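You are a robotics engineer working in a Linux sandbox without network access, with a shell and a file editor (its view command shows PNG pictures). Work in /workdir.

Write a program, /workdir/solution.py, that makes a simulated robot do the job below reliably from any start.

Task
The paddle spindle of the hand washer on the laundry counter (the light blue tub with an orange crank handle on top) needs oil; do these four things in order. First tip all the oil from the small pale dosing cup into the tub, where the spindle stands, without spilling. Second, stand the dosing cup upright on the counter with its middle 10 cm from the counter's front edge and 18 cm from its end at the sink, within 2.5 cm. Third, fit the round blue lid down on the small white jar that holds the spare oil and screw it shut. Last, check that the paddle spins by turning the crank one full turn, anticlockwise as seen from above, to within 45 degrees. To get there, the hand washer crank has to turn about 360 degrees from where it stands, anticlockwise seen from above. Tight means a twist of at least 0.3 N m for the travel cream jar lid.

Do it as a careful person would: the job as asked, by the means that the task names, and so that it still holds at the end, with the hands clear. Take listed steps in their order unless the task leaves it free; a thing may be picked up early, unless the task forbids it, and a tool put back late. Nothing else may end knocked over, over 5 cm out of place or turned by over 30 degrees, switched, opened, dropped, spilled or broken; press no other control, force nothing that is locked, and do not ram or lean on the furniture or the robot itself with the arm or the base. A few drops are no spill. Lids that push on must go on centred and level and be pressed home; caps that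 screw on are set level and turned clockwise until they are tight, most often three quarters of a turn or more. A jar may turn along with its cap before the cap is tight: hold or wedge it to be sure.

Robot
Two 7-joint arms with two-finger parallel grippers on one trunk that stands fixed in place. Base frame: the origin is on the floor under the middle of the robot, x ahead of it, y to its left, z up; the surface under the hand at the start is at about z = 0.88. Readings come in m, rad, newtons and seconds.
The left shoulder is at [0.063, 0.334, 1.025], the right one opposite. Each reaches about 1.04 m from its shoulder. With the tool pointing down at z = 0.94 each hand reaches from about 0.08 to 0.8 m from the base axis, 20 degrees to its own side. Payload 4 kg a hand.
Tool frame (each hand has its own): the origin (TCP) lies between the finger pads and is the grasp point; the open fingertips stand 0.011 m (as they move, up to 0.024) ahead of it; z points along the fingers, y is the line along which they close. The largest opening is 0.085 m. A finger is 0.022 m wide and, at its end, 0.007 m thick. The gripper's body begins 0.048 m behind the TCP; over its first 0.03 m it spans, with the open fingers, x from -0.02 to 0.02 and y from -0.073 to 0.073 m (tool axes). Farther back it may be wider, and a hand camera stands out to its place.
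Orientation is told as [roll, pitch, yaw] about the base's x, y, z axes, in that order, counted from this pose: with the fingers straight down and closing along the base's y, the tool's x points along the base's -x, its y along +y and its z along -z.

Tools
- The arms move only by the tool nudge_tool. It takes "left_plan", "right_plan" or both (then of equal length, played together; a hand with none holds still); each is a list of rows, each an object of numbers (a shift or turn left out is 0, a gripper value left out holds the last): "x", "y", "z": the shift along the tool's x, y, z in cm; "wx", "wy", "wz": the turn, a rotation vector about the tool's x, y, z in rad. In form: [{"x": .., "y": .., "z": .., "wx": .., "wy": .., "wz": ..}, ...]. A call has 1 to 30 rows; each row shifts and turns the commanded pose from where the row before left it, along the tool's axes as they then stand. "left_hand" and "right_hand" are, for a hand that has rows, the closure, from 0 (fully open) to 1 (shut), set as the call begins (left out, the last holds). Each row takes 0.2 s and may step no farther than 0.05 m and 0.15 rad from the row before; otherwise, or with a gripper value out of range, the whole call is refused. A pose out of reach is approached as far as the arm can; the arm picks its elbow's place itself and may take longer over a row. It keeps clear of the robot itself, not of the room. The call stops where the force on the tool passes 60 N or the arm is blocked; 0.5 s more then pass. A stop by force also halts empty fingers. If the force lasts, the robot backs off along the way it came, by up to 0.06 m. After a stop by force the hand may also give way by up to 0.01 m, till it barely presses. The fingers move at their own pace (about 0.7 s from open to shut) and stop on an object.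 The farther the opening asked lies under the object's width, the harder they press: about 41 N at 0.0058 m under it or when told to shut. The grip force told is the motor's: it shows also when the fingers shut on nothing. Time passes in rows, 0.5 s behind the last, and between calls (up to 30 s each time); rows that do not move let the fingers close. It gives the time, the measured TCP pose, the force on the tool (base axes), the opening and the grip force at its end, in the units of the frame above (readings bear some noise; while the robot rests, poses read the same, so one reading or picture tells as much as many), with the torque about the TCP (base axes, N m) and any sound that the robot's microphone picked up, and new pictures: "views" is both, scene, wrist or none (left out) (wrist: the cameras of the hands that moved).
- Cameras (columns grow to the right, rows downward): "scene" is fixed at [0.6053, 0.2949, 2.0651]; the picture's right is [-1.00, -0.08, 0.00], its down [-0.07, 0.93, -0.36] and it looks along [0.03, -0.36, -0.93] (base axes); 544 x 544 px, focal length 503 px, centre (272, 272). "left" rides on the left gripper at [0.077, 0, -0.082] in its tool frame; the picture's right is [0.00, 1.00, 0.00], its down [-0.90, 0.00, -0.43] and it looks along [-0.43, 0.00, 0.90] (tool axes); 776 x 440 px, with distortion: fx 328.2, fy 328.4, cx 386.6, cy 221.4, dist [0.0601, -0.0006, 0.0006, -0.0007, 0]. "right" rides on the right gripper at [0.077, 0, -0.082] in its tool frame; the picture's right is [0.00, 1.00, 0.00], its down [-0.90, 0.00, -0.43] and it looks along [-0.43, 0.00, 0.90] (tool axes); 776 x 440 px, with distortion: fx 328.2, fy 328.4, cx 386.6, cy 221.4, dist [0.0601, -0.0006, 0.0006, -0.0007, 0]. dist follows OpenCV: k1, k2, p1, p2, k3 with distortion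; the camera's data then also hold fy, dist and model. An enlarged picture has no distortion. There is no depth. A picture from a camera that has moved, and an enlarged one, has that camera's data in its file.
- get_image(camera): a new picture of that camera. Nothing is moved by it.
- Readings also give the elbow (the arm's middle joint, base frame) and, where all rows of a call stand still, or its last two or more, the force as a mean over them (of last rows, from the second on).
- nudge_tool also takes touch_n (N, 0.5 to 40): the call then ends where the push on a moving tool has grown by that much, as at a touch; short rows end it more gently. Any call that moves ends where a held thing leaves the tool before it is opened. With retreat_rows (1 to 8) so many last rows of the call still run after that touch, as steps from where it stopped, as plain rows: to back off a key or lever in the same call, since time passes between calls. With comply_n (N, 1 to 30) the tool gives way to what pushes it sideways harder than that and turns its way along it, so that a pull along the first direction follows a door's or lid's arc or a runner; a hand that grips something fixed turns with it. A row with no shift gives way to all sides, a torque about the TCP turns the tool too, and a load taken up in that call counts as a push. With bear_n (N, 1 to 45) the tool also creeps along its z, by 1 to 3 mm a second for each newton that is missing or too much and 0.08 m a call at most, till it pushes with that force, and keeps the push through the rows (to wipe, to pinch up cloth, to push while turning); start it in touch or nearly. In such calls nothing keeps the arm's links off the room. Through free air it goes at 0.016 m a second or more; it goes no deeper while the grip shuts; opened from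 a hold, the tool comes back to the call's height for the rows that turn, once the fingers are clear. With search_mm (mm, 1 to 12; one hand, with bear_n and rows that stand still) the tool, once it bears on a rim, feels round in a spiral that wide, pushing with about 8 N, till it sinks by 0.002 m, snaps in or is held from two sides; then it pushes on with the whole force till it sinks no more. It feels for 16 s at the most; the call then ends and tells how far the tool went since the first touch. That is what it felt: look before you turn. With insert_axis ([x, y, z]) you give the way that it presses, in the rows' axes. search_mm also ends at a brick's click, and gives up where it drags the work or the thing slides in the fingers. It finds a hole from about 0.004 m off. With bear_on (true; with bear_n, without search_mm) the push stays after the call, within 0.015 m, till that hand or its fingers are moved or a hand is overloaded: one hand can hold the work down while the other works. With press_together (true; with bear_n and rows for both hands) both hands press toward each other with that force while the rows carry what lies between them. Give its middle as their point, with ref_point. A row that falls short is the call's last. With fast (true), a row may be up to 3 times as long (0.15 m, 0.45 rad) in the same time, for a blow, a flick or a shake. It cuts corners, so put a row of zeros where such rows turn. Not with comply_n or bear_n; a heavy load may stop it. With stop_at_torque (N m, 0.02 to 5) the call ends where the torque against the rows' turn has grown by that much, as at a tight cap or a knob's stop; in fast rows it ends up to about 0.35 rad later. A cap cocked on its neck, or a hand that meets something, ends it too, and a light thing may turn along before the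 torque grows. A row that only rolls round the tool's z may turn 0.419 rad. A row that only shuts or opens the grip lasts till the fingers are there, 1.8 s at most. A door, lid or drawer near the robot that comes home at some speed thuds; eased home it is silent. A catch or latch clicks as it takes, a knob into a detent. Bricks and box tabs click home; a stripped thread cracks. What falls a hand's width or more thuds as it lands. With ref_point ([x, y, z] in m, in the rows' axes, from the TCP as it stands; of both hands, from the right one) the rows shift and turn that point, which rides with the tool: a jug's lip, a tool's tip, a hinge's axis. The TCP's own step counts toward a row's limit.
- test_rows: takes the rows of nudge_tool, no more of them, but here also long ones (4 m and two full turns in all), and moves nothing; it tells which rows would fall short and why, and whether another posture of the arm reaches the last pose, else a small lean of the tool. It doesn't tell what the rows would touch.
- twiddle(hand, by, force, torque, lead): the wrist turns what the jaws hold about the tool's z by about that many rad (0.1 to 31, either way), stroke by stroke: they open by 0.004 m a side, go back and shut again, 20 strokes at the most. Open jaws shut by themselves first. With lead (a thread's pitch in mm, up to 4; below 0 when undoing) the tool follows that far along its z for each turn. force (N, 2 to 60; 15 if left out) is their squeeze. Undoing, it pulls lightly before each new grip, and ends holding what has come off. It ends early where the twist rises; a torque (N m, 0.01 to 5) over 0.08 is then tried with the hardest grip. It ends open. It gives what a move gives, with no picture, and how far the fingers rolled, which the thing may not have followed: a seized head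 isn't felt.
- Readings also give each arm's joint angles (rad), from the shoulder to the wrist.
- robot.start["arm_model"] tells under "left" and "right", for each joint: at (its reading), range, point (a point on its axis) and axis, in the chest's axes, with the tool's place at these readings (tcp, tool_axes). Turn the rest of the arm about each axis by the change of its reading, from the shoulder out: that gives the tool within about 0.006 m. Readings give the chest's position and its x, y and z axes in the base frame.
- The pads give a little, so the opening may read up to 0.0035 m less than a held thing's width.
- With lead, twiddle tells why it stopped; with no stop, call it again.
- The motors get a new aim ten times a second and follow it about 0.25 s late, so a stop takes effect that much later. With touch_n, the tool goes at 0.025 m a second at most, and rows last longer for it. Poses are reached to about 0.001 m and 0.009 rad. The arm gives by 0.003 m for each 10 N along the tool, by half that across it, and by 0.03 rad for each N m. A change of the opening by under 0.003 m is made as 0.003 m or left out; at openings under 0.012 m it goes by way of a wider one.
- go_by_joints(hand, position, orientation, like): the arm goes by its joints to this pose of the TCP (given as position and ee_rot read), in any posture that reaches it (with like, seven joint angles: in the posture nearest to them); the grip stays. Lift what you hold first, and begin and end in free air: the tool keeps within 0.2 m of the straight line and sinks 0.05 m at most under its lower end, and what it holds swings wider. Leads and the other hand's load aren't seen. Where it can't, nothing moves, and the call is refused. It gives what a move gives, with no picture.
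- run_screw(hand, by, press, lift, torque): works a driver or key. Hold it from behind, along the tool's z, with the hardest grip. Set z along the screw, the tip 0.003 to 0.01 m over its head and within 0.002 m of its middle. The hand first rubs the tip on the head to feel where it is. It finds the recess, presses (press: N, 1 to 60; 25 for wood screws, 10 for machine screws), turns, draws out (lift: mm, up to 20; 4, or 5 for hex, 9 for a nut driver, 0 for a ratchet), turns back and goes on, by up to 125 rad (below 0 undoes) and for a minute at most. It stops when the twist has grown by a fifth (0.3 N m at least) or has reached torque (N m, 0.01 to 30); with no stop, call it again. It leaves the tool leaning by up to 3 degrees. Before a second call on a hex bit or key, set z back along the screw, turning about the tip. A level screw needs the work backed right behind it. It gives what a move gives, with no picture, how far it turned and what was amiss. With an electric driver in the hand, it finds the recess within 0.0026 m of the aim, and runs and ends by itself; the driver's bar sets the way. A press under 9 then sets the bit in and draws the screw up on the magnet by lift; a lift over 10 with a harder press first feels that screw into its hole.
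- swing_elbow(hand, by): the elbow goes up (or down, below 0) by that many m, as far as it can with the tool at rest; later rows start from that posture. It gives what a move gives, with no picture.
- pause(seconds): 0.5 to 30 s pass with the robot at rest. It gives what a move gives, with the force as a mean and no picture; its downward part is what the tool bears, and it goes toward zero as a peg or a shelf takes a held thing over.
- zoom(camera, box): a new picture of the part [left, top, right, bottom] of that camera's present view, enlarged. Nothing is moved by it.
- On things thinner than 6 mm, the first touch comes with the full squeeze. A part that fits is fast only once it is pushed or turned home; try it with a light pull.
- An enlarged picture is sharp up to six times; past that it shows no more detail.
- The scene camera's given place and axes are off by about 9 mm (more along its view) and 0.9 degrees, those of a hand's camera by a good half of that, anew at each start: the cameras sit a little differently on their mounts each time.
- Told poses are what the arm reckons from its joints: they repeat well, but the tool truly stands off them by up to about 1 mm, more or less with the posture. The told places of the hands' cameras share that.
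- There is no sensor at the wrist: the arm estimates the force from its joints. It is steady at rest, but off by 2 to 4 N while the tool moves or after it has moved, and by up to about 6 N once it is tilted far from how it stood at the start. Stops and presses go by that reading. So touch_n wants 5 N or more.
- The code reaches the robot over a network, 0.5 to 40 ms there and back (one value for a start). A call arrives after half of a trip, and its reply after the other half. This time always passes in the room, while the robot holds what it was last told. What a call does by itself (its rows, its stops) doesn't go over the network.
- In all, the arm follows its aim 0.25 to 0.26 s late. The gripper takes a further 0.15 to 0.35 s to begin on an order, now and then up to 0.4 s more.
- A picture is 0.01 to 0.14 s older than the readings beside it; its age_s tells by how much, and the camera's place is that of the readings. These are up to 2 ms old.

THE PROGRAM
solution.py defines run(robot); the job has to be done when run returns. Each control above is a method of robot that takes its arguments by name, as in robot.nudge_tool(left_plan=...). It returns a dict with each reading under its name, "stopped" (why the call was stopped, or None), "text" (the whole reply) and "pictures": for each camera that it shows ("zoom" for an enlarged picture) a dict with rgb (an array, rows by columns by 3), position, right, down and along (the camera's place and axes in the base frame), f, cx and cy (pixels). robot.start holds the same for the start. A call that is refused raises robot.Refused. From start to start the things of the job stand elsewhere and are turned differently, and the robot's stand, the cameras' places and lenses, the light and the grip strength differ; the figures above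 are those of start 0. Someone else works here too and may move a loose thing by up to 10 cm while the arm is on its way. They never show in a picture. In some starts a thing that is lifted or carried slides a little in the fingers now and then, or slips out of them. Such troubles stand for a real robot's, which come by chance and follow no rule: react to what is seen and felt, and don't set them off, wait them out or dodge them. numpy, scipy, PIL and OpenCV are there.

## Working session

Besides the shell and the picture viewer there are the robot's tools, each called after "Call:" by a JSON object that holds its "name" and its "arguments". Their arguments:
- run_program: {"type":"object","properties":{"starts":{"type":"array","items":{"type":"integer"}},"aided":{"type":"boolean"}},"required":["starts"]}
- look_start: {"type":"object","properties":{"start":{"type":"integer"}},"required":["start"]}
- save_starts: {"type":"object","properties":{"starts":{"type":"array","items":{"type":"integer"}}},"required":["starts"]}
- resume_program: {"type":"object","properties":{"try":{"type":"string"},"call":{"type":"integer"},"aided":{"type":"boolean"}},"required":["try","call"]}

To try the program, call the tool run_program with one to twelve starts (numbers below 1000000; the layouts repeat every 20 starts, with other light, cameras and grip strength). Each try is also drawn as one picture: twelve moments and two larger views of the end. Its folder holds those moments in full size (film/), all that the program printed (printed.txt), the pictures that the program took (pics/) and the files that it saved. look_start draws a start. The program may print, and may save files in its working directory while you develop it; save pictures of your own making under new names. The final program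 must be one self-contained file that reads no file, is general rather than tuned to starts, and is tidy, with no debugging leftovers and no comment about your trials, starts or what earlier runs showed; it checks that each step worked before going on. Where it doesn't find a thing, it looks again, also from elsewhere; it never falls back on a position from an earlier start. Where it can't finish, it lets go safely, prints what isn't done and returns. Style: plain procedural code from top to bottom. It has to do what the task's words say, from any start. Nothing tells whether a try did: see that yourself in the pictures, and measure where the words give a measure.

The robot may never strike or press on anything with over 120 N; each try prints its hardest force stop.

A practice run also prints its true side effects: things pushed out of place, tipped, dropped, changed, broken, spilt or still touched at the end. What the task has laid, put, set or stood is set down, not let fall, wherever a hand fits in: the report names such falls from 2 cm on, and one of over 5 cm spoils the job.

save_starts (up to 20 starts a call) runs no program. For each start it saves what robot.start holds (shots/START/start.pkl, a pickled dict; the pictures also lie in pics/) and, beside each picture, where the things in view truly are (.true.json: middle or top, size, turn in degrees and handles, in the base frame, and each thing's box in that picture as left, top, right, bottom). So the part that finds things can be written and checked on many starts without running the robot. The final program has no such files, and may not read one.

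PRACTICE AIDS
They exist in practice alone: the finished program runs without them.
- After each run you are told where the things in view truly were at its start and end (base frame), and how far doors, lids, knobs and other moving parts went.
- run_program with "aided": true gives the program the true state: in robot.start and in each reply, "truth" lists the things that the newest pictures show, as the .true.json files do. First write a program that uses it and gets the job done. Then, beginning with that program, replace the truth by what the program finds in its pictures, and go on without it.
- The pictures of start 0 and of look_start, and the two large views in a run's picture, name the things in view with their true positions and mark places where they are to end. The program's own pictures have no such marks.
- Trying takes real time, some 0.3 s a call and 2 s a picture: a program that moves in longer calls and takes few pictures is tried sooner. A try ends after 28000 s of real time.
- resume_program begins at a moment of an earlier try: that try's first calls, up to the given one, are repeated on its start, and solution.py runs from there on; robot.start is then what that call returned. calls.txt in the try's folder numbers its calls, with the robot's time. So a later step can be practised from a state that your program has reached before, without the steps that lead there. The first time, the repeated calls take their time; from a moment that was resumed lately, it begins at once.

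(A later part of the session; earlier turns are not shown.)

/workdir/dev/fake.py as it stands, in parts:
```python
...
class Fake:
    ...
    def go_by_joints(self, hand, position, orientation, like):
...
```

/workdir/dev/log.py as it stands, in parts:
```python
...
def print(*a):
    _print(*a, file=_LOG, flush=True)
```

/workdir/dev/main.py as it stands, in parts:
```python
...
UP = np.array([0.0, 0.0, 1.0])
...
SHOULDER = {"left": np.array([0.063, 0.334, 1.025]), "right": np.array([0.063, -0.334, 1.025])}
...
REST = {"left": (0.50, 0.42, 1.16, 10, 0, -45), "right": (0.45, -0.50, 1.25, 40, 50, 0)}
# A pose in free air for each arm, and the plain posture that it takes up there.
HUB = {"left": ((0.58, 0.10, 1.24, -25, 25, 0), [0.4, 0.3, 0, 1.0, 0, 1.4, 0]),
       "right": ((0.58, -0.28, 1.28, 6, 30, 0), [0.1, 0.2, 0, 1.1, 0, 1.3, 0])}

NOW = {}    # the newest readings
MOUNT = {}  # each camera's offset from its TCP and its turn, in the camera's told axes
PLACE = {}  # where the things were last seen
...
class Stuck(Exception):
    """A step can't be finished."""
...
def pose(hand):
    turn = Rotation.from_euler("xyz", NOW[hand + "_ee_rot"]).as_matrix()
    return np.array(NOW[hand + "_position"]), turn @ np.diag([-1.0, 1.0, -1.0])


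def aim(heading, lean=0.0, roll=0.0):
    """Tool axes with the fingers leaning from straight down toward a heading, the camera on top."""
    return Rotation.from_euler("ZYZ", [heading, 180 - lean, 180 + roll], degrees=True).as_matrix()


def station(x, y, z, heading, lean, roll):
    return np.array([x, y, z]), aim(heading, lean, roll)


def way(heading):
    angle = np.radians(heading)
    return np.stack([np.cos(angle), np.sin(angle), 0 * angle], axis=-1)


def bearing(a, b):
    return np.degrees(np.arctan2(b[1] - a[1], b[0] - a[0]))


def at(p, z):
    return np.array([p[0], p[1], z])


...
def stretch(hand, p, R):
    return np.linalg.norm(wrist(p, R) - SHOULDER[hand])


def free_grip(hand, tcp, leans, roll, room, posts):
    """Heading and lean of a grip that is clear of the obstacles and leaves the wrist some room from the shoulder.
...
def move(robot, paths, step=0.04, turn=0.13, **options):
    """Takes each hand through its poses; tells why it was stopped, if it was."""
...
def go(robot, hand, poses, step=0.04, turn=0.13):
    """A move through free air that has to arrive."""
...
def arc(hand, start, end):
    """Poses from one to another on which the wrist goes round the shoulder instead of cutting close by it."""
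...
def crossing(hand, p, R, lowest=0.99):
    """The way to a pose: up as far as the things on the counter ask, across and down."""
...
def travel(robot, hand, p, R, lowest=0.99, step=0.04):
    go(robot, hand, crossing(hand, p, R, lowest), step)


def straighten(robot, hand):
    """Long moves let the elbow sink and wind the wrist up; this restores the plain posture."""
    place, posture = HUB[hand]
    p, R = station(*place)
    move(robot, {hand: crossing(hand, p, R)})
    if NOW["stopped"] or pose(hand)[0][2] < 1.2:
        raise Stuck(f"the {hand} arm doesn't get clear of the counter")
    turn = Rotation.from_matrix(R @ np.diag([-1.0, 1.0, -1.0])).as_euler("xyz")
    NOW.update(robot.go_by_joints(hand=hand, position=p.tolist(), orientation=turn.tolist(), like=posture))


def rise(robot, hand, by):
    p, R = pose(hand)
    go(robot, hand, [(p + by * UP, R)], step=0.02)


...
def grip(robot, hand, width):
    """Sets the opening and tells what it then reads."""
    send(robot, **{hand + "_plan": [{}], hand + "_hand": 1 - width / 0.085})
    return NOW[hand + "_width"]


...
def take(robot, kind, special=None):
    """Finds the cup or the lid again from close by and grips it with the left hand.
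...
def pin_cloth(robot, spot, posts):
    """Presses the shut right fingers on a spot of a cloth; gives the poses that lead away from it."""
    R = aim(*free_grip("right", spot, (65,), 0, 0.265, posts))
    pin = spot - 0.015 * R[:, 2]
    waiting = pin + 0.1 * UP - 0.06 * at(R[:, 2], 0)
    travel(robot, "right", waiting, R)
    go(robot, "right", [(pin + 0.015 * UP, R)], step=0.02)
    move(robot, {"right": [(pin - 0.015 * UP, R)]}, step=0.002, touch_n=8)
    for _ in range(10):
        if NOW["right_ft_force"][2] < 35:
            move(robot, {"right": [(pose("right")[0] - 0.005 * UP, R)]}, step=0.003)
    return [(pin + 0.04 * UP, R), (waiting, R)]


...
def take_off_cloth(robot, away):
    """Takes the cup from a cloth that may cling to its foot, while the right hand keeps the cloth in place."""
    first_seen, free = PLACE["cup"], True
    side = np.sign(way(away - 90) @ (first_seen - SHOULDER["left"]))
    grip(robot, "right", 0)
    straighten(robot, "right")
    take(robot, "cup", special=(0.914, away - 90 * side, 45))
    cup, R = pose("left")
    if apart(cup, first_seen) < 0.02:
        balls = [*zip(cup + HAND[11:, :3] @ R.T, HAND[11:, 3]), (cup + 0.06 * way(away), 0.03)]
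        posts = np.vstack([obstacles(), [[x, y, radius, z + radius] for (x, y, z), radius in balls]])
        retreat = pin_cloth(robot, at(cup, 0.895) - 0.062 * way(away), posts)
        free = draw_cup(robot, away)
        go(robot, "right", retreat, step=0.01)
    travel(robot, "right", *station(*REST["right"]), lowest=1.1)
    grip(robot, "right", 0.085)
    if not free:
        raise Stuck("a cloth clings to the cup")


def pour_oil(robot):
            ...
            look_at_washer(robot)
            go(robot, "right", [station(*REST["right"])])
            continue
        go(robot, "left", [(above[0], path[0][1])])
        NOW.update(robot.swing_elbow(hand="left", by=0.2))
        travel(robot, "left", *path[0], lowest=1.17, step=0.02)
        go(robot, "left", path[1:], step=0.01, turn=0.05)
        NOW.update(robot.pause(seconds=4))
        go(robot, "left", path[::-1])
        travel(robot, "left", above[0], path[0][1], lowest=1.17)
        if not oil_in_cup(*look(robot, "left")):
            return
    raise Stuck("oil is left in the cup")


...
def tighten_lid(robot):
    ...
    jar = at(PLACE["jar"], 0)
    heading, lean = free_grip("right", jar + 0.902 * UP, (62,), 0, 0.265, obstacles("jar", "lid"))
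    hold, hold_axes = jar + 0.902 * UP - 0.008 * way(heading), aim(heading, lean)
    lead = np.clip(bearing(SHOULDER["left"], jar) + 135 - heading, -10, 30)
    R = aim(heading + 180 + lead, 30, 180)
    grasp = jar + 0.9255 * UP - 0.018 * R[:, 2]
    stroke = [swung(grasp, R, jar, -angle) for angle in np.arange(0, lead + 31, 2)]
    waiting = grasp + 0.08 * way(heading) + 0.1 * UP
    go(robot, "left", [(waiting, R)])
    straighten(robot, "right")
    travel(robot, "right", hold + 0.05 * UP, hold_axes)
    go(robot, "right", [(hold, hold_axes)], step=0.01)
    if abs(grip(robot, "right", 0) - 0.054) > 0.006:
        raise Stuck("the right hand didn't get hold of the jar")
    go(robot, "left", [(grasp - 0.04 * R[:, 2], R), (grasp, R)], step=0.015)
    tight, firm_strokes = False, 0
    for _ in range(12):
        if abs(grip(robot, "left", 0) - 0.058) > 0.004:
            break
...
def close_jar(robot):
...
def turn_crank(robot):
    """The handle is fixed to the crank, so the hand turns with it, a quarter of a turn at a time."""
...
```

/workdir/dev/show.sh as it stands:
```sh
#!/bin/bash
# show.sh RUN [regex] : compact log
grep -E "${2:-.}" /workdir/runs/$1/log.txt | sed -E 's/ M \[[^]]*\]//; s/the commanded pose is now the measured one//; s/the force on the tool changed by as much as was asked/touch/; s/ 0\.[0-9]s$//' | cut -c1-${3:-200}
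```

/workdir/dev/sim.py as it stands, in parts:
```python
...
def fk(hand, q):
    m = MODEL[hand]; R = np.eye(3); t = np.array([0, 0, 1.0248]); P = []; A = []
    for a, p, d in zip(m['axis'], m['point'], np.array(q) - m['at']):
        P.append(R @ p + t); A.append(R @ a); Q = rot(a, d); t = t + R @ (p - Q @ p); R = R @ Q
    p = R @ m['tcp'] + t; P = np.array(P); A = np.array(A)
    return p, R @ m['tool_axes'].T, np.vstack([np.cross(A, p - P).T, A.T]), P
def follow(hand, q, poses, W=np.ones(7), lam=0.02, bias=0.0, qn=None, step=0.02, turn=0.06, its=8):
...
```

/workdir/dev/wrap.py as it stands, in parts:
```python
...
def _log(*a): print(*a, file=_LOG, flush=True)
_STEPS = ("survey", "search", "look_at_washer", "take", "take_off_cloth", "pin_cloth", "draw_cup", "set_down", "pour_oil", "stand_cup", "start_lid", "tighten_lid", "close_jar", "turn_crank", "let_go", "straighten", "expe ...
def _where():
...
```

```bash
cd /workdir/dev; python - <<'EOF'
import re
s = open('main.py').read()
s = s.replace('''# A pose in free air for each arm, and the plain posture that it takes up there.
HUB = {"left": ((0.58, 0.10, 1.24, -25, 25, 0), [0.4, 0.3, 0, 1.0, 0, 1.4, 0]),
       "right": ((0.58, -0.28, 1.28, 6, 30, 0), [0.1, 0.2, 0, 1.1, 0, 1.3, 0])}
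''', '''# Poses in free air and the joint angles for them: the plain posture, and one with the wrist straight.
PLAIN = {"left": ((0.58, 0.10, 1.24, -25, 25, 0), [0.4, 0.3, 0, 1.0, 0, 1.4, 0]),
         "right": ((0.58, -0.28, 1.28, 6, 30, 0), [0.1, 0.2, 0, 1.1, 0, 1.3, 0])}
STRAIGHT = {"left": ((0.67, 0.07, 1.50, -23, 89, 0), [0.4, 0.1, 0, 1.3, 0, 0.15, 0]),
            "right": ((0.72, -0.26, 1.50, 6, 89, 0), [0.1, 0.1, 0, 1.3, 0, 0.15, 0])}
''')
old = s[s.index('def straighten(robot, hand):'):s.index('def rise(robot')]
new = '''def take_posture(robot, hand, place, joints):
    """Goes to a pose by the joints; tells whether the arm found a way."""
    p, R = station(*place)
    turn = Rotation.from_matrix(R @ np.diag([-1.0, 1.0, -1.0])).as_euler("xyz")
    try:
        NOW.update(robot.go_by_joints(hand=hand, position=p.tolist(), orientation=turn.tolist(), like=joints))
    except robot.Refused:
        return False
    return True


def straighten(robot, hand):
    """Long moves let the elbow sink and wind the wrist up or flip it; this restores the plain posture."""
    move(robot, {hand: crossing(hand, *station(*PLAIN[hand][0]))})
    if NOW["stopped"] or pose(hand)[0][2] < 1.2:
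        raise Stuck(f"the {hand} arm doesn't get clear of the counter")
    if not take_posture(robot, hand, *PLAIN[hand]) and take_posture(robot, hand, *STRAIGHT[hand]):
        take_posture(robot, hand, *PLAIN[hand])


'''
s = s.replace(old, new)
s = s.replace('''        go(robot, "left", path[::-1])
''', '''        go(robot, "left", path[::-1], step=0.01, turn=0.05)
''')
open('main.py', 'w').write(s)
EOF
grep -n "HUB" *.py; cat x12.py | head -30; grep -E "calibrate|find_counter|find_washer|find_ring" ../runs/064_start115/log.txt | head -12; sed -n 50,62p ../runs/064_start115/calls.txt | cut -c1-200; bash show.sh 064_start109 . 200 | sed -n 18,60p
```

```text
main_v2.py:46:HUB = {"left": ((0.58, 0.10, 1.24, -25, 25, 0), [0.4, 0.3, 0, 1.0, 0, 1.4, 0]),
main_v2.py:270:    place, posture = HUB[hand]
main_v3.py:46:HUB = {"left": ((0.58, 0.10, 1.24, -25, 25, 0), [0.4, 0.3, 0, 1.0, 0, 1.4, 0]),
main_v3.py:270:    place, posture = HUB[hand]
t7.py:9:    plain=HUB[hand][1]
t7.py:16:    h=station(*HUB['right'][0]); r=station(*REST['right'])
t7.py:17:    q1,w1,Q1=follow('right',HUB['right'][1],arc('right',h,(at(waiting,1.1),R))+[(waiting,R),(pin,R)])

def setup(robot, z=0.910, dist=0.06, heading=62):
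    cup, sock, h = begin(robot)
    g, R = cup + z * UP, aim(h - 90, 45)
    grip(robot, "right", 0)
    finger = aim(heading, 65)
    pin = at(cup, 0.895) - dist * way(h) - 0.015 * finger[:, 2]
    go(robot, "right", [(pin + 0.15 * UP - 0.12 * way(heading), finger)])
    go(robot, "left", [(g + 0.1 * UP, R), (g, R)], step=0.02)
    grip(robot, "left", 0)
    print("h", round(h), "grip", NOW["left_finger_force"])
    go(robot, "right", [(pin + 0.015 * UP, finger)], step=0.02)
    move(robot, {"right": [(pin - 0.015 * UP, finger)]}, step=0.002, touch_n=8)
    return cup, sock, h

def line(robot, h, tag):
    T = _truth(robot, "right"); s, c = T.get("blue sock", {}), T.get("dosing cup", {})
    f = np.array(NOW["left_ft_force"]); r = np.array(NOW["right_ft_force"])
    print(tag, "L", round(f @ way(h)), round(f[2]), "R", round(r @ way(h)), round(r[2]), "tilt", c.get("tilt"), "sock", s.get("centre", [0, 0])[:2], "w", NOW["left_width"])

def experiment(robot):
    cup, sock, h = setup(robot)
    shift(robot, "right", -0.031 * UP, 6)
    shift(robot, "left", 0.003 * UP, 2)
    line(robot, h, "pinned")
    for k in range(12):
        shift(robot, "left", 0.004 * way(h), 3)
        line(robot, h, k)
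        if NOW["stopped"] or (k > 3 and np.array(NOW["left_ft_force"]) @ way(h) > -4): break
    inside(robot, "end")
  > calibrate True {'left': array([ 0.0012, -0.0377, -0.1044,  0.0087,  0.0027,  0.0013]), 'right': array([-0.0018, -0.0395, -0.1155, -0.0013, -0.0016,  0.0036])} 1.9s
  > find_ring cup [0.5   0.162 0.935] ERR [1. 0.] 1.3s
  > find_ring jar [0.304 0.346 0.927] ERR [ 0. -2.] 1.3s
  > find_ring lid [0.58  0.11  0.892] ERR [0. 0.] 0.7s
  > find_ring tub [ 0.666 -0.155  1.04 ] ERR [-1.  1.] 0.2s
  > find_washer True crank 75.0 bridge 254.0 TRUE 75 256.0 0.3s
  > find_counter True [ 0.28 -0.32  0.  ] 0.0 TRUE [ 0.28 -0.32] 0.5s
  > find_ring cup [0.501 0.162 0.935] ERR [2. 0.] 0.1s
  > find_ring cup [0.5014 0.1621 0.935 ] ERR [2.4 0.1] 0.0s
  > find_ring tub [ 0.6655 -0.1555  1.04  ] ERR [-1.5  0.5] 0.0s
  > find_ring cup [ 0.38  -0.14   0.935] ERR [1. 0.] 0.0s
50 123.5 s nudge_tool
51 124.3 s nudge_tool
52 127.8 s nudge_tool
53 130.8 s nudge_tool
54 132.1 s nudge_tool
55 133.8 s nudge_tool
56 134.5 s nudge_tool
57 137.9 s nudge_tool
58 138.7 s nudge_tool
59 140.0 s nudge_tool
60 140.7 s nudge_tool
61 142.1 s nudge_tool
9 survey:587 r t15.6 [0.3, -0.3, 1.1999] q [0.4,-0.4,0.1,1.7,0.2,1.5,-0.3] F [-1.2, 0.0, 1.3] w 0.085 0.0 {left: 7, right: 7} 
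10 survey:589 l t16.4 [0.3802, 0.3406, 1.2007] q [0.8,-0.3,0.5,1.6,0.2,1.4,-0.2] F [-0.5, -1.9, -1.0] w 0.085 0.0 {left: 1, right: 1, views: wrist} 
10 survey:589 r t16.4 [0.3003, -0.3, 1.1999] q [0.4,-0.4,0.1,1.7,0.2,1.5,-0.3] F [-1.1, -0.2, 1.3] w 0.085 0.0 {left: 1, right: 1, views: wrist} 
  > tie_points 789 1.2s
  > calibrate True {'left': array([ 0.0019, -0.0391, -0.0878,  0.0018,  0.0012, -0.0015]), 'right': array([ 0.0003, -0.0314, -0.1064,  0.0181,  0.005 ,  0.0053])} 1.4s
  > find_ring cup [0.506 0.068 0.935] ERR [4. 0.]
  > find_ring jar [0.392 0.232 0.927] ERR [ 0. -1.]
  > find_ring lid [0.58  0.06  0.892] ERR [0. 0.]
  > find_ring tub [ 0.642 -0.26   1.04 ] ERR [-2. -1.]
  > find_washer True crank 3.0 bridge 181.0 TRUE 3 182.0
  > find_counter True [ 0.2742 -0.37   -0.    ] -0.5 TRUE [ 0.28 -0.37]
  > find_cloth -16.627901868311312
11 survey:600 r t22.3 [0.4491, -0.5016, 1.2498] q [1.3,-0.8,1.2,1.4,0.1,1.3,0.8] F [-1.5, 1.5, 1.5] w 0.085 0.1 {right: 7} 
12 take_off_cloth:679 r t24.1 [0.449, -0.5017, 1.2495] q [1.3,-0.8,1.2,1.4,0.1,1.3,0.8] F [-2.2, -0.2, 1.3] w 0.0 18.2 {right: 1, right_hand: 1.0} 
13 straighten:272 r t27.4 [0.5803, -0.2796, 1.2813] q [2.4,-0.3,1.9,1.1,0.4,1.4,-0.2] F [0.1, -0.6, 0.1] w 0.0 18.1 {right: 14} 
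14 straighten:276 l t34.0 [0.3803, 0.3403, 1.2005] q [0.8,-0.3,0.5,1.6,0.2,1.4,-0.2] F [-0.1, -2.1, -0.5] w 0.085 0.0 {hand: right, position: [0.58, -0.28, 1.28], orientation: [0.0, 0.524, -3.037], li
14 straighten:276 r t34.0 [0.58, -0.2804, 1.28] q [0.1,0.2,0.0,1.0,-0.0,1.4,0.0] F [-2.0, 1.4, 1.7] w 0.0 18.1 {hand: right, position: [0.58, -0.28, 1.28], orientation: [0.0, 0.524, -3.037], like: [0.
15 straighten:272 l t37.3 [0.5799, 0.0991, 1.2396] q [0.7,0.4,0.6,0.9,-0.3,1.5,0.2] F [0.6, -1.5, 0.7] w 0.085 0.1 {left: 14} 
16 straighten:276 l t39.3 [0.58, 0.1002, 1.2404] q [0.5,0.3,0.1,0.9,-0.1,1.5,0.0] F [0.1, -1.4, 0.1] w 0.085 0.0 {hand: left, position: [0.58, 0.1, 1.24], orientation: [0.0, 0.436, 2.705], like: [0.4,
16 straighten:276 r t39.3 [0.5799, -0.2802, 1.2803] q [0.1,0.2,0.0,1.0,-0.0,1.4,0.0] F [-1.3, 1.4, -0.6] w 0.0 17.6 {hand: left, position: [0.58, 0.1, 1.24], orientation: [0.0, 0.436, 2.705], like: [0
17 take:611 l t40.1 [0.5801, 0.1001, 1.2401] q [0.5,0.3,0.1,0.9,-0.1,1.5,0.0] F [0.4, -1.2, 0.2] w 0.085 0.0 {left: 1, left_hand: 0.0} 
  > free_grip -1 off 30 lean 55 clear 0.035
18 take:615 l t43.4 [0.514, 0.0958, 1.0041] q [-0.2,0.6,-0.4,1.4,-0.6,1.3,1.9] F [1.3, -0.3, -1.0] w 0.085 0.1 {left: 14} 
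19 take:616 l t44.6 [0.5143, 0.0959, 1.0036] q [-0.1,0.6,-0.2,1.4,-0.7,1.3,2.0] F [1.2, -1.7, -1.0] w 0.085 0.1 {hand: left, by: 0.2} left hand out of reach, approached as far as the arm can: row 1
19 take:616 r t44.6 [0.5799, -0.2802, 1.2801] q [0.1,0.2,0.0,1.0,-0.0,1.4,0.0] F [-1.6, 0.3, -0.1] w 0.0 17.8 {hand: left, by: 0.2} left hand out of reach, approached as far as the arm can: row 1
20 take:617 l t45.3 [0.5143, 0.096, 1.0036] q [-0.1,0.6,-0.2,1.4,-0.7,1.3,2.0] F [1.3, -1.7, -0.8] w 0.085 0.0 {left: 1, views: wrist} 
  > find_ring cup [0.505 0.068 0.935] ERR [3. 0.]
  > fit_ring cup [0.5053 0.0685 0.935 ] r 0.0285 fit 0.72 ERR [3.3 0.5]
21 take:620 l t46.4 [0.5054, 0.0686, 0.9644] q [-0.0,0.7,-0.2,1.5,-0.7,1.2,2.0] F [1.4, 0.0, 0.8] w 0.085 0.0 {left: 2} 
22 take:621 l t47.1 [0.5054, 0.0687, 0.9645] q [-0.0,0.7,-0.2,1.5,-0.7,1.2,2.0] F [1.4, 0.1, 0.7] w 0.085 0.1 {left: 1, left_hand: 0.0} 
23 take:622 l t49.8 [0.5059, 0.0685, 0.9146] q [-0.0,0.7,-0.2,1.6,-0.7,1.1,2.1] F [1.4, -0.6, -0.9] w 0.085 0.1 {left: 11, touch_n: 10} 
24 take:623 l t50.6 [0.5058, 0.0685, 0.915] q [-0.0,0.7,-0.2,1.6,-0.7,1.1,2.1] F [1.5, -0.6, -0.7] w 0.085 0.1 {left: 1, views: wrist} 
  > find_ring cup [0.5053 0.0685 0.935 ] ERR [3.3 0.5]
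  > fit_ring cup [0.5058 0.0692 0.935 ] r 0.0288 fit 0.26 ERR [3.8 1.2]
25 take:624 l t52.4 [0.5058, 0.0686, 0.9149] q [-0.0,0.7,-0.2,1.6,-0.7,1.1,2.1] F [1.6, -0.8, -0.8] w 0.0538 19.8 {left: 1, left_hand: 1.0} 
  > free_grip 48 off 0 lean 65 clear 0.038
26 pin_cloth:651 r t58.8 [0.4003, 0.0369, 1.0019] q [1.0,0.3,0.2,2.5,-3.0,0.8,3.0] F [0.6, 0.6, 1.4] w 0.0 18.0 {right: 16} 
27 pin_cloth:652 r t60.5 [0.4375, 0.0767, 0.9166] q [1.2,0.7,0.6,2.4,-2.9,1.1,2.7] F [-0.4, -1.0, 2.8] w 0.0 17.5 {right: 6} 
28 pin_cloth:653 r t63.7 [0.4375, 0.0772, 0.9021] q [1.4,0.8,0.8,2.5,-2.9,1.2,2.6] F [-1.2, 0.3, 3.3] w 0.0 17.4 {right: 16, touch_n: 8} stopped in row 13 (right hand): touch; the commanded pose now l
29 pin_cloth:656 r t64.6 [0.4378, 0.0772, 0.9017] q [1.4,0.8,0.8,2.4,-2.8,1.2,2.6] F [-1.4, -1.4, 10.6] w 0.0 17.3 {right: 2} 
30 pin_cloth:656 r t65.6 [0.4376, 0.077, 0.9014] q [1.4,0.8,0.8,2.5,-2.9,1.2,2.5] F [-3.7, -3.5, 17.5] w 0.0 17.7 {right: 2} 
31 pin_cloth:656 r t66.5 [0.4377, 0.0773, 0.9013] q [1.4,0.8,0.8,2.4,-2.9,1.2,2.5] F [-6.3, -5.1, 27.0] w 0.0 17.7 {right: 2} 
32 pin_cloth:656 r t67.4 [0.4378, 0.0773, 0.9011] q [1.4,0.8,0.8,2.4,-2.9,1.2,2.6] F [-8.7, -6.2, 35.8] w 0.0 17.7 {right: 2} 
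```

View /workdir/start0/pics/000_scene.png

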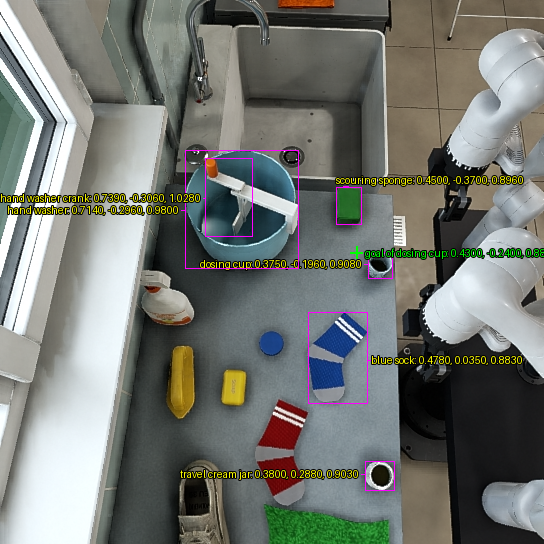

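```bash
cd /workdir/runs; for d in 04[5-9]_* 05[0-6]_* 064_*; do [ -f $d/log.txt ] || continue; echo -n "$d: "; grep -B3 -A0 -E "tighten_lid:[0-9]+ r .*right_hand: 1.0" $d/log.txt | grep -oE "q \[[^]]*\]" | tr '\n' ' '; grep -E "free_grip .* lean 62" $d/log.txt | cut -c15-60; echo; done 2>/dev/null | grep -v '^$' | head -60
```

```text
045_start29: 
046_start29: 
047_start35: 
048_start35: 
049_start29: 
049_start35: 
050_start29: 
051_start35: 
052_start29: 
053_start35: 
054_start29: 
054_start35: 
055_start100: q [0.1,0.2,0.0,1.0,-0.0,1.4,0.0] q [1.2,0.6,0.2,2.0,0.1,-0.5,-0.2] q [1.2,0.7,0.2,2.0,0.1,-0.7,-0.2] q [1.2,0.7,0.2,2.0,0.1,-0.7,-0.2] 63 off 0 lean 62 clear 0.190 0.0s
055_start101: q [1.4,0.7,0.3,1.9,0.2,-0.5,-0.3] q [1.4,0.7,0.2,1.9,0.2,-0.5,-0.3] q [1.4,0.8,0.3,1.9,0.2,-0.6,-0.3] q [1.4,0.8,0.3,1.9,0.2,-0.6,-0.3] 73 off 0 lean 62 clear 0.138 0.0s
055_start102: q [0.1,0.2,0.0,1.1,-0.0,1.4,0.0] q [1.2,0.6,0.0,2.2,0.0,-0.7,-0.0] q [1.2,0.7,0.0,2.2,0.0,-0.8,-0.0] q [1.2,0.7,0.0,2.2,0.0,-0.8,-0.0] 69 off 0 lean 62 clear 0.117 0.0s
055_start103: q [0.1,0.2,-0.0,1.0,-0.0,1.4,0.0] q [1.2,0.6,0.1,2.1,0.1,-0.6,-0.1] q [1.2,0.7,0.1,2.1,0.1,-0.7,-0.1] q [1.2,0.7,0.1,2.1,0.1,-0.7,-0.1] 64 off 0 lean 62 clear 0.163 0.0s
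055_start104: q [0.1,0.2,-0.0,1.1,-0.0,1.4,0.0] q [1.3,0.7,0.2,1.8,0.2,-0.4,-0.3] q [1.3,0.8,0.2,1.8,0.2,-0.5,-0.3] q [1.3,0.8,0.2,1.8,0.2,-0.5,-0.3] 64 off 0 lean 62 clear 0.220 0.0s
055_start105: q [1.1,0.6,0.0,2.1,0.0,-0.6,-0.0] q [1.1,0.6,0.0,2.1,0.0,-0.6,-0.0] q [1.1,0.7,0.0,2.2,0.0,-0.8,-0.0] q [1.1,0.7,0.0,2.2,0.0,-0.8,-0.0] 65 off 0 lean 62 clear 0.144 0.0s
055_start107: q [1.3,0.7,0.2,1.8,0.2,-0.4,-0.3] q [1.3,0.7,0.2,1.8,0.2,-0.4,-0.3] q [1.3,0.8,0.2,1.8,0.2,-0.5,-0.3] q [1.3,0.8,0.2,1.8,0.2,-0.5,-0.3] 65 off 0 lean 62 clear 0.212 0.0s
055_start110: q [0.1,0.2,0.0,1.1,-0.0,1.4,0.0] q [1.3,0.7,0.2,1.8,0.2,-0.5,-0.3] q [1.3,0.8,0.2,1.9,0.2,-0.6,-0.3] q [1.3,0.8,0.2,1.9,0.2,-0.6,-0.3] 67 off 0 lean 62 clear 0.184 0.0s
055_start112: q [0.1,0.2,0.0,1.0,-0.0,1.4,0.0] q [1.3,0.8,0.2,1.6,0.3,-0.4,-0.4] q [1.3,0.9,0.2,1.7,0.2,-0.5,-0.4] q [1.3,0.9,0.2,1.7,0.2,-0.5,-0.4] 66 off 0 lean 62 clear 0.233 0.0s
055_start114: q [0.1,0.2,0.0,1.1,-0.0,1.4,0.0] q [0.8,0.5,-0.4,2.3,-0.2,-0.8,0.3] q [0.8,0.7,-0.4,2.4,-0.1,-1.0,0.3] q [0.8,0.7,-0.4,2.4,-0.1,-1.0,0.3] 64 off 0 lean 62 clear 0.130 0.0s
055_start117: q [0.1,0.2,-0.0,1.0,0.0,1.4,0.0] q [1.2,0.6,0.0,2.1,0.1,-0.6,-0.1] q [1.2,0.7,0.1,2.1,0.1,-0.8,-0.1] q [1.2,0.7,0.1,2.1,0.1,-0.8,-0.1] 69 off 0 lean 62 clear 0.125 0.0s
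056_start110: 
064_start108: q [1.2,0.8,0.2,1.6,0.3,-0.3,-0.4] q [1.2,0.8,0.2,1.6,0.3,-0.3,-0.4] q [1.2,0.9,0.2,1.6,0.2,-0.5,-0.4] q [1.2,0.9,0.2,1.6,0.2,-0.5,-0.4] 63 off 0 lean 62 clear 0.228 0.0s
064_start109: 
064_start115: 
```

```bash
cd /workdir/runs; for d in 057_* 058_* 059_* 06[0-4]_*; do [ -f $d/log.txt ] || continue; grep -q pin_cloth $d/log.txt || continue; echo "$d: "; grep -E "free_grip .* lean 65" $d/log.txt | cut -c15-60; grep -E "^[0-9]+ (pin_cloth|take_off_cloth):[0-9]+ r" $d/log.txt | grep -oE "q \[[^]]*\]" | awk '!s[$0]++' | tr '\n' ' '; echo; done
```

```text
063_start35: 
18 off -35 lean 65 clear 0.019 0.0s
q [1.3,-0.8,1.2,1.4,0.2,1.3,0.7] q [1.5,0.5,0.1,2.0,1.7,0.9,-2.5] q [1.4,0.8,0.1,2.0,1.9,0.9,-2.7] q [1.4,0.8,0.1,2.0,1.9,0.9,-2.8] q [1.5,0.6,0.0,2.0,1.6,0.9,-2.4] q [1.5,0.5,0.0,2.0,1.6,0.9,-2.4] q [-1.8,0.3,-1.1,1.4,-0.6,1.5,1.4] 
064_start108: 
51 off 0 lean 65 clear 0.037 0.0s
q [1.3,-0.8,1.2,1.4,0.2,1.3,0.8] q [0.1,0.5,-1.0,2.4,-0.4,-0.9,0.6] q [0.3,0.9,-0.8,2.3,-0.3,-1.1,0.7] q [0.3,0.9,-0.8,2.3,-0.2,-1.1,0.7] q [0.2,0.6,-0.9,2.4,-0.4,-0.8,0.6] q [0.1,0.5,-1.0,2.4,-0.4,-0.8,0.6] q [-1.8,0.7,-1.8,1.4,0.1,1.3,0.9] 
064_start109: 
48 off 0 lean 65 clear 0.038 0.0s
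q [1.3,-0.8,1.2,1.4,0.1,1.3,0.8] q [1.0,0.3,0.2,2.5,-3.0,0.8,3.0] q [1.2,0.7,0.6,2.4,-2.9,1.1,2.7] q [1.4,0.8,0.8,2.5,-2.9,1.2,2.6] q [1.4,0.8,0.8,2.4,-2.8,1.2,2.6] q [1.4,0.8,0.8,2.5,-2.9,1.2,2.5] q [1.4,0.8,0.8,2.4,-2.9,1.2,2.5] q [1.4,0.8,0.8,2.4,-2.9,1.2,2.6] q [1.5,0.4,0.9,2.5,-2.7,0.8,2.7] q [1.0,0.3,0.2,2.5,-3.1,0.8,3.1] q [1.1,0.0,0.3,2.4,-3.1,0.4,3.1] q [2.0,-1.3,0.2,1.4,-1.9,-2.1,3.1] 
064_start115: 
53 off 0 lean 65 clear 0.034 0.0s
q [1.3,-0.9,1.1,1.4,0.3,1.4,0.7] q [0.3,0.5,-0.8,2.4,-0.4,-0.8,0.5] q [0.4,0.8,-0.7,2.3,-0.2,-1.0,0.6] q [0.4,0.9,-0.7,2.3,-0.2,-1.0,0.6] q [0.4,0.9,-0.7,2.3,-0.2,-1.1,0.6] q [0.3,0.5,-0.8,2.3,-0.4,-0.8,0.5] q [0.3,0.5,-0.8,2.4,-0.3,-0.8,0.5] q [-1.8,0.8,-1.9,1.3,0.2,1.3,0.8] 
```

```bash
cd /workdir/dev; cat > t8.py <<'EOF'
from sim import *
from main import *
np.set_printoptions(precision=2, suppress=True, linewidth=220)
def dev(hand,a,b):
    P=np.array([fk(hand,np.array(a)+(np.array(b)-a)*s)[0] for s in np.linspace(0,1,30)])
    d=P[-1]-P[0]; t=((P-P[0])@d/(d@d+1e-9)).clip(0,1)
    return float(round(np.linalg.norm(P-P[0]-t[:,None]*d,axis=1).max(),2))
p,R,_,_=fk('right',[0,0,0,2.531,0,0,0]); print('min reach',stretch('right',p,R))
for hand,flips in (('left',[[-0.1,0.8,-1.8,0.9,-1.9,-1.8,2.6],[.4,.3,0,1,3.0,-1.4,-3.0],[.4,.3,0,1,-3.0,-1.4,3.0]]),('right',[[2.0,-1.3,0.2,1.4,-1.9,-2.1,3.1],[.1,.2,0,1.1,3,-1.3,-3],[.1,.2,0,1.1,-3,-1.3,3]])):
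    plain=PLAIN[hand][1]
    for via in ([plain[0],0.1,0,1.3,0,0.15,0],[plain[0],0.0,0,1.7,0,-0.2,0],[plain[0],-0.1,0,1.9,0,-0.25,0],[plain[0],0.1,0,1.5,0,-0.2,0],[plain[0],0.0,0,1.85,0,-0.3,0],[plain[0],0.1,0,1.3,0,-0.15,0]):
        p,R=fk(hand,via)[:2]
        print(hand,via,p,Rotation.from_matrix(R).as_euler('ZYZ',degrees=True),[dev(hand,f,via) for f in flips],dev(hand,via,plain))
for via in ([.1,0.0,0,1.7,0,-0.2,0],[.1,0.0,0,1.85,0,-0.3,0]):
 print(via)
 for spot in ([.44,.084,.895],[.40,.05,.895],[.437,.16,.895],[.38,.29,.9]):
  for off in (-45,-20,0,12,35):
    R=aim(bearing(SHOULDER['right'],spot)+off,65); pin=spot-0.015*R[:,2]; waiting=pin+0.12*UP-0.04*at(R[:,2],0)
    h=fk('right',via)[:2]; r=station(*REST['right'])
    q1,w1,Q1=follow('right',via,arc('right',h,(waiting,R))+[(pin,R)])
    print(spot[1],off,q1,'max4,5,7',abs(Q1[:,[3,4,6]]).max(0),'max6',round(Q1[:,5].max(),2),round(w1,3))
EOF
python t8.py
```

```text
min reach 0.24076539589250162
left [0.4, 0.1, 0, 1.3, 0, 0.15, 0] [0.67 0.07 1.5 ] [-22.91  88.8  179.99] [0.14, 0.21, 0.21] 0.05
left [0.4, 0.0, 0, 1.7, 0, -0.2, 0] [0.63 0.09 1.43] [-22.91  85.93 180.  ] [0.14, 0.24, 0.24] 0.06
left [0.4, -0.1, 0, 1.9, 0, -0.25, 0] [0.59 0.11 1.38] [-22.91  88.8  180.  ] [0.17, 0.25, 0.25] 0.05
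left [0.4, 0.1, 0, 1.5, 0, -0.2, 0] [0.67 0.07 1.49] [-22.91  80.2  179.99] [0.1, 0.23, 0.23] 0.07
left [0.4, 0.0, 0, 1.85, 0, -0.3, 0] [0.62 0.09 1.37] [-22.91  88.8  180.  ] [0.16, 0.25, 0.25] 0.06
left [0.4, 0.1, 0, 1.3, 0, -0.15, 0] [0.65 0.08 1.59] [-22.91  71.61 179.99] [0.11, 0.22, 0.22] 0.08
right [0.1, 0.1, 0, 1.3, 0, 0.15, 0] [ 0.72 -0.26  1.5 ] [  5.73  88.8  180.  ] [0.57, 0.2, 0.2] 0.04
right [0.1, 0.0, 0, 1.7, 0, -0.2, 0] [ 0.68 -0.27  1.43] [  5.73  85.94 180.  ] [0.52, 0.23, 0.23] 0.05
right [0.1, -0.1, 0, 1.9, 0, -0.25, 0] [ 0.63 -0.27  1.38] [  5.73  88.81 180.  ] [0.51, 0.24, 0.24] 0.05
right [0.1, 0.1, 0, 1.5, 0, -0.2, 0] [ 0.72 -0.26  1.49] [  5.73  80.21 180.  ] [0.54, 0.22, 0.23] 0.06
right [0.1, 0.0, 0, 1.85, 0, -0.3, 0] [ 0.67 -0.27  1.37] [  5.73  88.81 180.  ] [0.52, 0.24, 0.24] 0.05
right [0.1, 0.1, 0, 1.3, 0, -0.15, 0] [ 0.7  -0.26  1.59] [  5.73  71.62 180.  ] [0.53, 0.21, 0.21] 0.07
[0.1, 0.0, 0, 1.7, 0, -0.2, 0]
0.084 -45 [ 1.09  0.82 -0.38  1.99 -1.4  -1.33  0.44] max4,5,7 [1.99 1.62 1.04] max6 -0.2 0.0
0.084 -20 [ 0.84  0.77 -0.43  2.34 -0.77 -1.26  0.3 ] max4,5,7 [2.35 1.08 0.75] max6 -0.2 0.0
0.084 0 [ 0.62  0.73 -0.26  2.44 -0.06 -1.15  0.19] max4,5,7 [2.47 0.18 0.19] max6 -0.2 0.0
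0.084 12 [ 0.5   0.71 -0.12  2.4   0.42 -1.07  0.06] max4,5,7 [2.43 0.7  0.48] max6 -0.2 0.0
0.084 35 [ 0.21  0.75 -0.18  2.13  1.24 -0.92 -0.23] max4,5,7 [2.14 1.56 0.8 ] max6 -0.2 0.0
0.05 -45 [ 1.13  0.8  -0.44  2.13 -1.43 -1.4   0.32] max4,5,7 [2.13 1.67 1.02] max6 -0.2 0.0
0.05 -20 [ 0.86  0.79 -0.51  2.49 -0.81 -1.43  0.22] max4,5,7 [2.5  1.14 0.71] max6 -0.2 0.0
0.05 0 [ 0.03  1.45 -1.44  2.53 -0.42 -1.61  1.36] max4,5,7 [2.53 0.64 1.36] max6 -0.2 0.026
0.05 12 [-0.19  1.2  -1.19  2.53 -0.16 -1.08  1.19] max4,5,7 [2.53 0.82 1.19] max6 -0.2 0.009
0.05 35 [ 0.19  0.72 -0.11  2.28  1.25 -1.01 -0.13] max4,5,7 [2.28 1.59 0.82] max6 -0.2 0.0
0.16 -45 [ 1.15  0.87 -0.36  1.82 -1.39 -1.27  0.58] max4,5,7 [1.83 1.59 1.07] max6 -0.2 0.0
0.16 -20 [ 0.9   0.79 -0.4   2.16 -0.76 -1.13  0.4 ] max4,5,7 [2.19 1.06 0.8 ] max6 -0.2 0.0
0.16 0 [ 0.69  0.74 -0.29  2.26 -0.08 -0.99  0.23] max4,5,7 [2.3  0.12 0.23] max6 -0.2 0.0
0.16 12 [ 0.58  0.74 -0.19  2.22  0.39 -0.91  0.05] max4,5,7 [2.26 0.59 0.37] max6 -0.2 0.0
0.16 35 [ 0.28  0.81 -0.3   1.96  1.28 -0.78 -0.33] max4,5,7 [1.97 1.59 0.78] max6 -0.2 0.0
0.29 -45 [ 1.28  0.95 -0.36  1.54 -1.39 -1.22  0.79] max4,5,7 [1.74 1.55 1.14] max6 -0.2 0.0
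0.29 -20 [ 1.06  0.84 -0.39  1.9  -0.8  -0.97  0.57] max4,5,7 [1.94 1.1  0.92] max6 -0.2 0.0
0.29 0 [ 0.83  0.8  -0.37  2.   -0.15 -0.78  0.35] max4,5,7 [2.05 0.27 0.36] max6 -0.2 0.0
0.29 12 [ 0.72  0.81 -0.32  1.96  0.36 -0.68  0.09] max4,5,7 [2.   0.48 0.14] max6 -0.2 0.0
0.29 35 [ 0.39  0.95 -0.57  1.69  1.48 -0.51 -0.52] max4,5,7 [1.79 1.77 0.98] max6 -0.2 0.0
[0.1, 0.0, 0, 1.85, 0, -0.3, 0]
0.084 -45 [ 1.1   0.82 -0.37  1.99 -1.41 -1.32  0.44] max4,5,7 [1.99 1.63 0.96] max6 -0.3 0.0
0.084 -20 [ 0.86  0.76 -0.41  2.34 -0.77 -1.25  0.29] max4,5,7 [2.35 1.07 0.69] max6 -0.3 0.0
0.084 0 [ 0.62  0.73 -0.27  2.44 -0.06 -1.15  0.19] max4,5,7 [2.47 0.12 0.19] max6 -0.3 0.0
0.084 12 [ 0.48  0.71 -0.15  2.4   0.41 -1.06  0.08] max4,5,7 [2.43 0.67 0.4 ] max6 -0.3 0.0
0.084 35 [ 0.19  0.76 -0.2   2.13  1.24 -0.9  -0.22] max4,5,7 [2.14 1.56 0.73] max6 -0.3 0.0
0.05 -45 [ 1.14  0.8  -0.42  2.13 -1.44 -1.39  0.31] max4,5,7 [2.13 1.68 0.94] max6 -0.3 0.0
0.05 -20 [ 0.89  0.77 -0.47  2.49 -0.81 -1.41  0.2 ] max4,5,7 [2.5  1.13 0.66] max6 -0.3 0.0
0.05 0 [ 0.03  1.45 -1.44  2.53 -0.42 -1.61  1.36] max4,5,7 [2.53 0.64 1.36] max6 -0.3 0.026
0.05 12 [-0.19  1.2  -1.19  2.53 -0.16 -1.08  1.19] max4,5,7 [2.53 0.77 1.19] max6 -0.3 0.009
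0.05 35 [ 0.17  0.72 -0.14  2.28  1.25 -1.   -0.12] max4,5,7 [2.28 1.59 0.74] max6 -0.3 0.0
0.16 -45 [ 1.15  0.87 -0.35  1.82 -1.39 -1.27  0.57] max4,5,7 [1.89 1.59 0.99] max6 -0.3 0.0
0.16 -20 [ 0.92  0.78 -0.38  2.16 -0.76 -1.12  0.39] max4,5,7 [2.19 1.05 0.74] max6 -0.3 0.0
0.16 0 [ 0.69  0.74 -0.3   2.26 -0.08 -0.99  0.23] max4,5,7 [2.3  0.12 0.23] max6 -0.3 0.0
0.16 12 [ 0.56  0.74 -0.22  2.22  0.39 -0.9   0.07] max4,5,7 [2.25 0.58 0.28] max6 -0.3 0.0
0.16 35 [ 0.27  0.82 -0.32  1.96  1.28 -0.76 -0.32] max4,5,7 [1.97 1.59 0.77] max6 -0.3 0.0
0.29 -45 [ 1.28  0.95 -0.36  1.54 -1.39 -1.22  0.79] max4,5,7 [1.86 1.56 1.07] max6 -0.3 0.0
0.29 -20 [ 1.06  0.84 -0.38  1.9  -0.8  -0.97  0.57] max4,5,7 [1.96 1.09 0.86] max6 -0.3 0.0
0.29 0 [ 0.83  0.8  -0.37  2.   -0.15 -0.78  0.35] max4,5,7 [2.05 0.27 0.35] max6 -0.3 0.0
0.29 12 [ 0.7   0.81 -0.34  1.96  0.34 -0.68  0.11] max4,5,7 [2.   0.46 0.11] max6 -0.3 0.0
0.29 35 [ 0.37  0.96 -0.6   1.69  1.49 -0.49 -0.51] max4,5,7 [1.88 1.78 0.99] max6 -0.3 0.0
```

```bash
cd /workdir/dev; python - <<'EOF'
s = open('main.py').read()
old = s[s.index('# Poses in free air and the joint'):s.index('NOW = {}')]
s = s.replace(old, '''# Postures as a pose in free air and its joint angles: the plain one, and one with the wrist bent back for low grips.
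PLAIN = {"left": ((0.58, 0.10, 1.24, -25, 25, 0), [0.4, 0.3, 0, 1.0, 0, 1.4, 0]),
         "right": ((0.58, -0.28, 1.28, 6, 30, 0), [0.1, 0.2, 0, 1.1, 0, 1.3, 0])}
BENT_BACK = {"left": ((0.63, 0.09, 1.43, -23, 94, 0), [0.4, 0, 0, 1.7, 0, -0.2, 0]),
             "right": ((0.68, -0.27, 1.43, 6, 94, 0), [0.1, 0, 0, 1.7, 0, -0.2, 0])}

''')
old = s[s.index('def take_posture(robot'):s.index('def rise(robot')]
new = '''def by_joints(robot, hand, posture):
    """Takes up a posture; tells whether the arm found a way to it."""
    place, joints = posture[hand]
    p, R = station(*place)
    turn = Rotation.from_matrix(R @ np.diag([-1.0, 1.0, -1.0])).as_euler("xyz")
    try:
        NOW.update(robot.go_by_joints(hand=hand, position=p.tolist(), orientation=turn.tolist(), like=joints))
    except robot.Refused:
        return False
    return True


def straighten(robot, hand, posture=PLAIN):
    """Long moves let the elbow sink and wind the wrist up; this brings the arm into a known posture."""
    for _ in range(2):
        nearest = BENT_BACK if NOW[hand + "_joint angles"][5] < 0 else PLAIN
        move(robot, {hand: crossing(hand, *station(*nearest[hand][0]))})
        if NOW["stopped"] or pose(hand)[0][2] < 1.2:
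            raise Stuck(f"the {hand} arm doesn't get clear of the counter")
        if by_joints(robot, hand, nearest) and (nearest is posture or by_joints(robot, hand, posture)):
            return


'''
s = s.replace(old, new)
s = s.replace('''    R = aim(*free_grip("right", spot, (65,), 0, 0.265, posts))
    pin = spot - 0.015 * R[:, 2]
    waiting = pin + 0.1 * UP - 0.06 * at(R[:, 2], 0)
''', '''    R = aim(*free_grip("right", spot, (65,), 0, 0.285, posts))
    pin = spot - 0.015 * R[:, 2]
    waiting = pin + 0.12 * UP - 0.04 * at(R[:, 2], 0)
''')
s = s.replace('''    grip(robot, "right", 0)
    straighten(robot, "right")
    take(robot, "cup", special''', '''    grip(robot, "right", 0)
    straighten(robot, "right", BENT_BACK)
    take(robot, "cup", special''')
s = s.replace('''    travel(robot, "right", *station(*REST["right"]), lowest=1.1)
    grip(robot, "right", 0.085)
''', '''    straighten(robot, "right")
    go(robot, "right", [station(*REST["right"])])
    grip(robot, "right", 0.085)
''')
s = s.replace('''    go(robot, "left", [(waiting, R)])
    straighten(robot, "right")
''', '''    go(robot, "left", [(waiting, R)])
    straighten(robot, "right", BENT_BACK)
''')
open('main.py', 'w').write(s)
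EOF
sed -i 's/"let_go", "straighten", "experiment")/"let_go", "straighten", "experiment")/' wrap.py
cat > x14.py <<'EOF'

def experiment(robot):
    NOW.update(robot.start)
    PLACE.update(cup=np.array([.38,-.14,.935]), jar=np.array([.304,.346,.927]), lid=np.array([.58,.11,.892]), tub=np.array([.666,-.155,1.04]), crank=75., bridge=254., corner=np.array([.28,-.32,0]), inward=0.)
    MOUNT.update({'left': np.array([ 0.0012, -0.0377, -0.1044,  0.0087,  0.0027,  0.0013]), 'right': np.array([-0.0018, -0.0395, -0.1155, -0.0013, -0.0016,  0.0036])})
    close_jar(robot); turn_crank(robot)
EOF
cat main.py x14.py wrap.py > ../solution.py; timeout 550 python fake.py 0 1 v 2>&1 | tail -25
```

```text
(0, 0) t275 resets (6, [1.17]) OK []  
(1, 0) t277 resets (6, [1.17]) OK []  
(2, 0) t278 resets (6, [1.12]) OK []  
(3, 0) t274 resets (6, [1.16]) OK []  
(4, 0) t275 resets (6, [1.17]) OK []  
(5, 0) t274 resets (6, [1.15]) OK []  
(6, 0) t273 resets (6, [1.19]) OK []  
(7, 0) t274 resets (6, [1.15]) OK []  
(8, 0) t343 resets (10, [1.14]) OK []  
(9, 0) t345 resets (10, [1.16]) OK []  
(10, 0) t275 resets (6, [1.16]) OK []  
(11, 0) t275 resets (6, [1.17]) OK []  
(12, 0) t274 resets (6, [1.17]) OK []  
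(13, 0) t275 resets (6, [1.15]) OK []  
(14, 0) t276 resets (6, [1.17]) OK []  
(15, 0) t347 resets (10, [1.13]) OK []  
(16, 0) t275 resets (6, [1.16]) OK []  
(17, 0) t275 resets (6, [1.17]) OK []  
(18, 0) t277 resets (6, [1.17]) OK []  
(19, 0) t347 resets (10, [1.15]) OK []  
{'straighten:286r q4': 1, 'take_off_cloth:700r q4': 1, 'take_off_cloth:701l q7': 1, 'take_off_cloth:702r q4': 1, 'tighten_lid:805r q4': 1, 'tighten_lid:806r q4': 1, 'tighten_lid:807r q4': 1, 'tighten_lid:809l q4': 1, 'tighten_lid:812l q4': 1, 'tighten_lid:821l q4': 1, 'tighten_lid:826r q4': 1, 'tighten_lid:827r q4': 1}
failed 0 of 20
```

Call:
{"name": "resume_program", "arguments": {"try": "064_start115", "call": 56, "aided": true}}

```text
start 115: the program ran to its end; ended at 324 s after 73 calls; force stops 0; side effects: none; picture: runs/065_start115/film.png
truly, at the start (base frame, m): dosing cup middle [0.499, 0.162, 0.909], turned -49.0 degrees; hand washer middle [0.665, -0.163, 0.98], turned 166.0 degrees; laundry counter top [0.428, 0.43, 0.88], turned -90.0 degrees; travel cream jar middle [0.304, 0.348, 0.903], turned -17.0 degrees; hand washer crank middle [0.672, -0.138, 1.028], turned to 0.0 degrees (shut 0.0, open 360.0); blue sock middle [0.428, 0.135, 0.883], its own corners [[0.477, 0.21, 0.883], [0.419, 0.234, 0.883], [0.35, 0.068, 0.883], [0.407, 0.021, 0.883]], 100% lying open; scouring sponge middle [0.4, -0.27, 0.896]
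truly, at the end (base frame, m): dosing cup middle [0.379, -0.14, 0.908], turned -47.0 degrees; hand washer middle [0.663, -0.161, 0.98], turned 167.0 degrees; laundry counter top [0.428, 0.43, 0.88], turned -90.0 degrees; travel cream jar middle [0.305, 0.348, 0.903], turned -25.0 degrees; hand washer crank middle [0.67, -0.135, 1.028], turned to 356.1 degrees (shut 0.0, open 360.0); red sock middle [0.536, 0.354, 0.883], its own corners [[0.557, 0.442, 0.883], [0.494, 0.444, 0.883], [0.486, 0.264, 0.883], [0.555, 0.239, 0.883]], 100% lying open; travel cream jar lid middle [0.305, 0.348, 0.924], turned -161.0 degrees; canvas shoe middle [0.7, 0.53, 0.943], turned 98.0 degrees; green flannel middle [0.437, 0.603, 0.883], its own corners [[0.575, 0.461, 0.886], [0.581, 0.72, 0.888], [0.317, 0.734, 0.883], [0.309, 0.474, 0.883]], 100% lying open; laundry soap bar middle [0.66, 0.22, 0.893], turned 90.0 degrees; mould remover spray trigger middle [0.867, 0.05, 1.105], turned to -0.0 degrees (shut 0.0, open 20.0); blue sock middle [0.431, 0.134, 0.883], its own corners [[0.48, 0.208, 0.883], [0.422, 0.233, 0.883], [0.356, 0.063, 0.883], [0.417, 0.02, 0.883]], 100% lying open; scrubbing brush middle [0.78, 0.217, 0.922], turned 95.0 degrees
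truly, parts that move: hand washer crank turns from 0 (shut) to 360 (open) degrees: 0 at the start, -0.2 to 356.1 on the way, 356.1 at the end; tap spout turns from 0 (shut) to 60 (open) degrees: 0 at the start, 0 to 0 on the way, 0 at the end; top middle laundry counter drawer slides from 0 (shut) to 380 (open) mm: 0 at the start, 0 to 0 on the way, 0 at the end; mould remover spray trigger turns from 0 (shut) to 20 (open) degrees: -0 at the start, -0 to -0 on the way, -0 at the end
```

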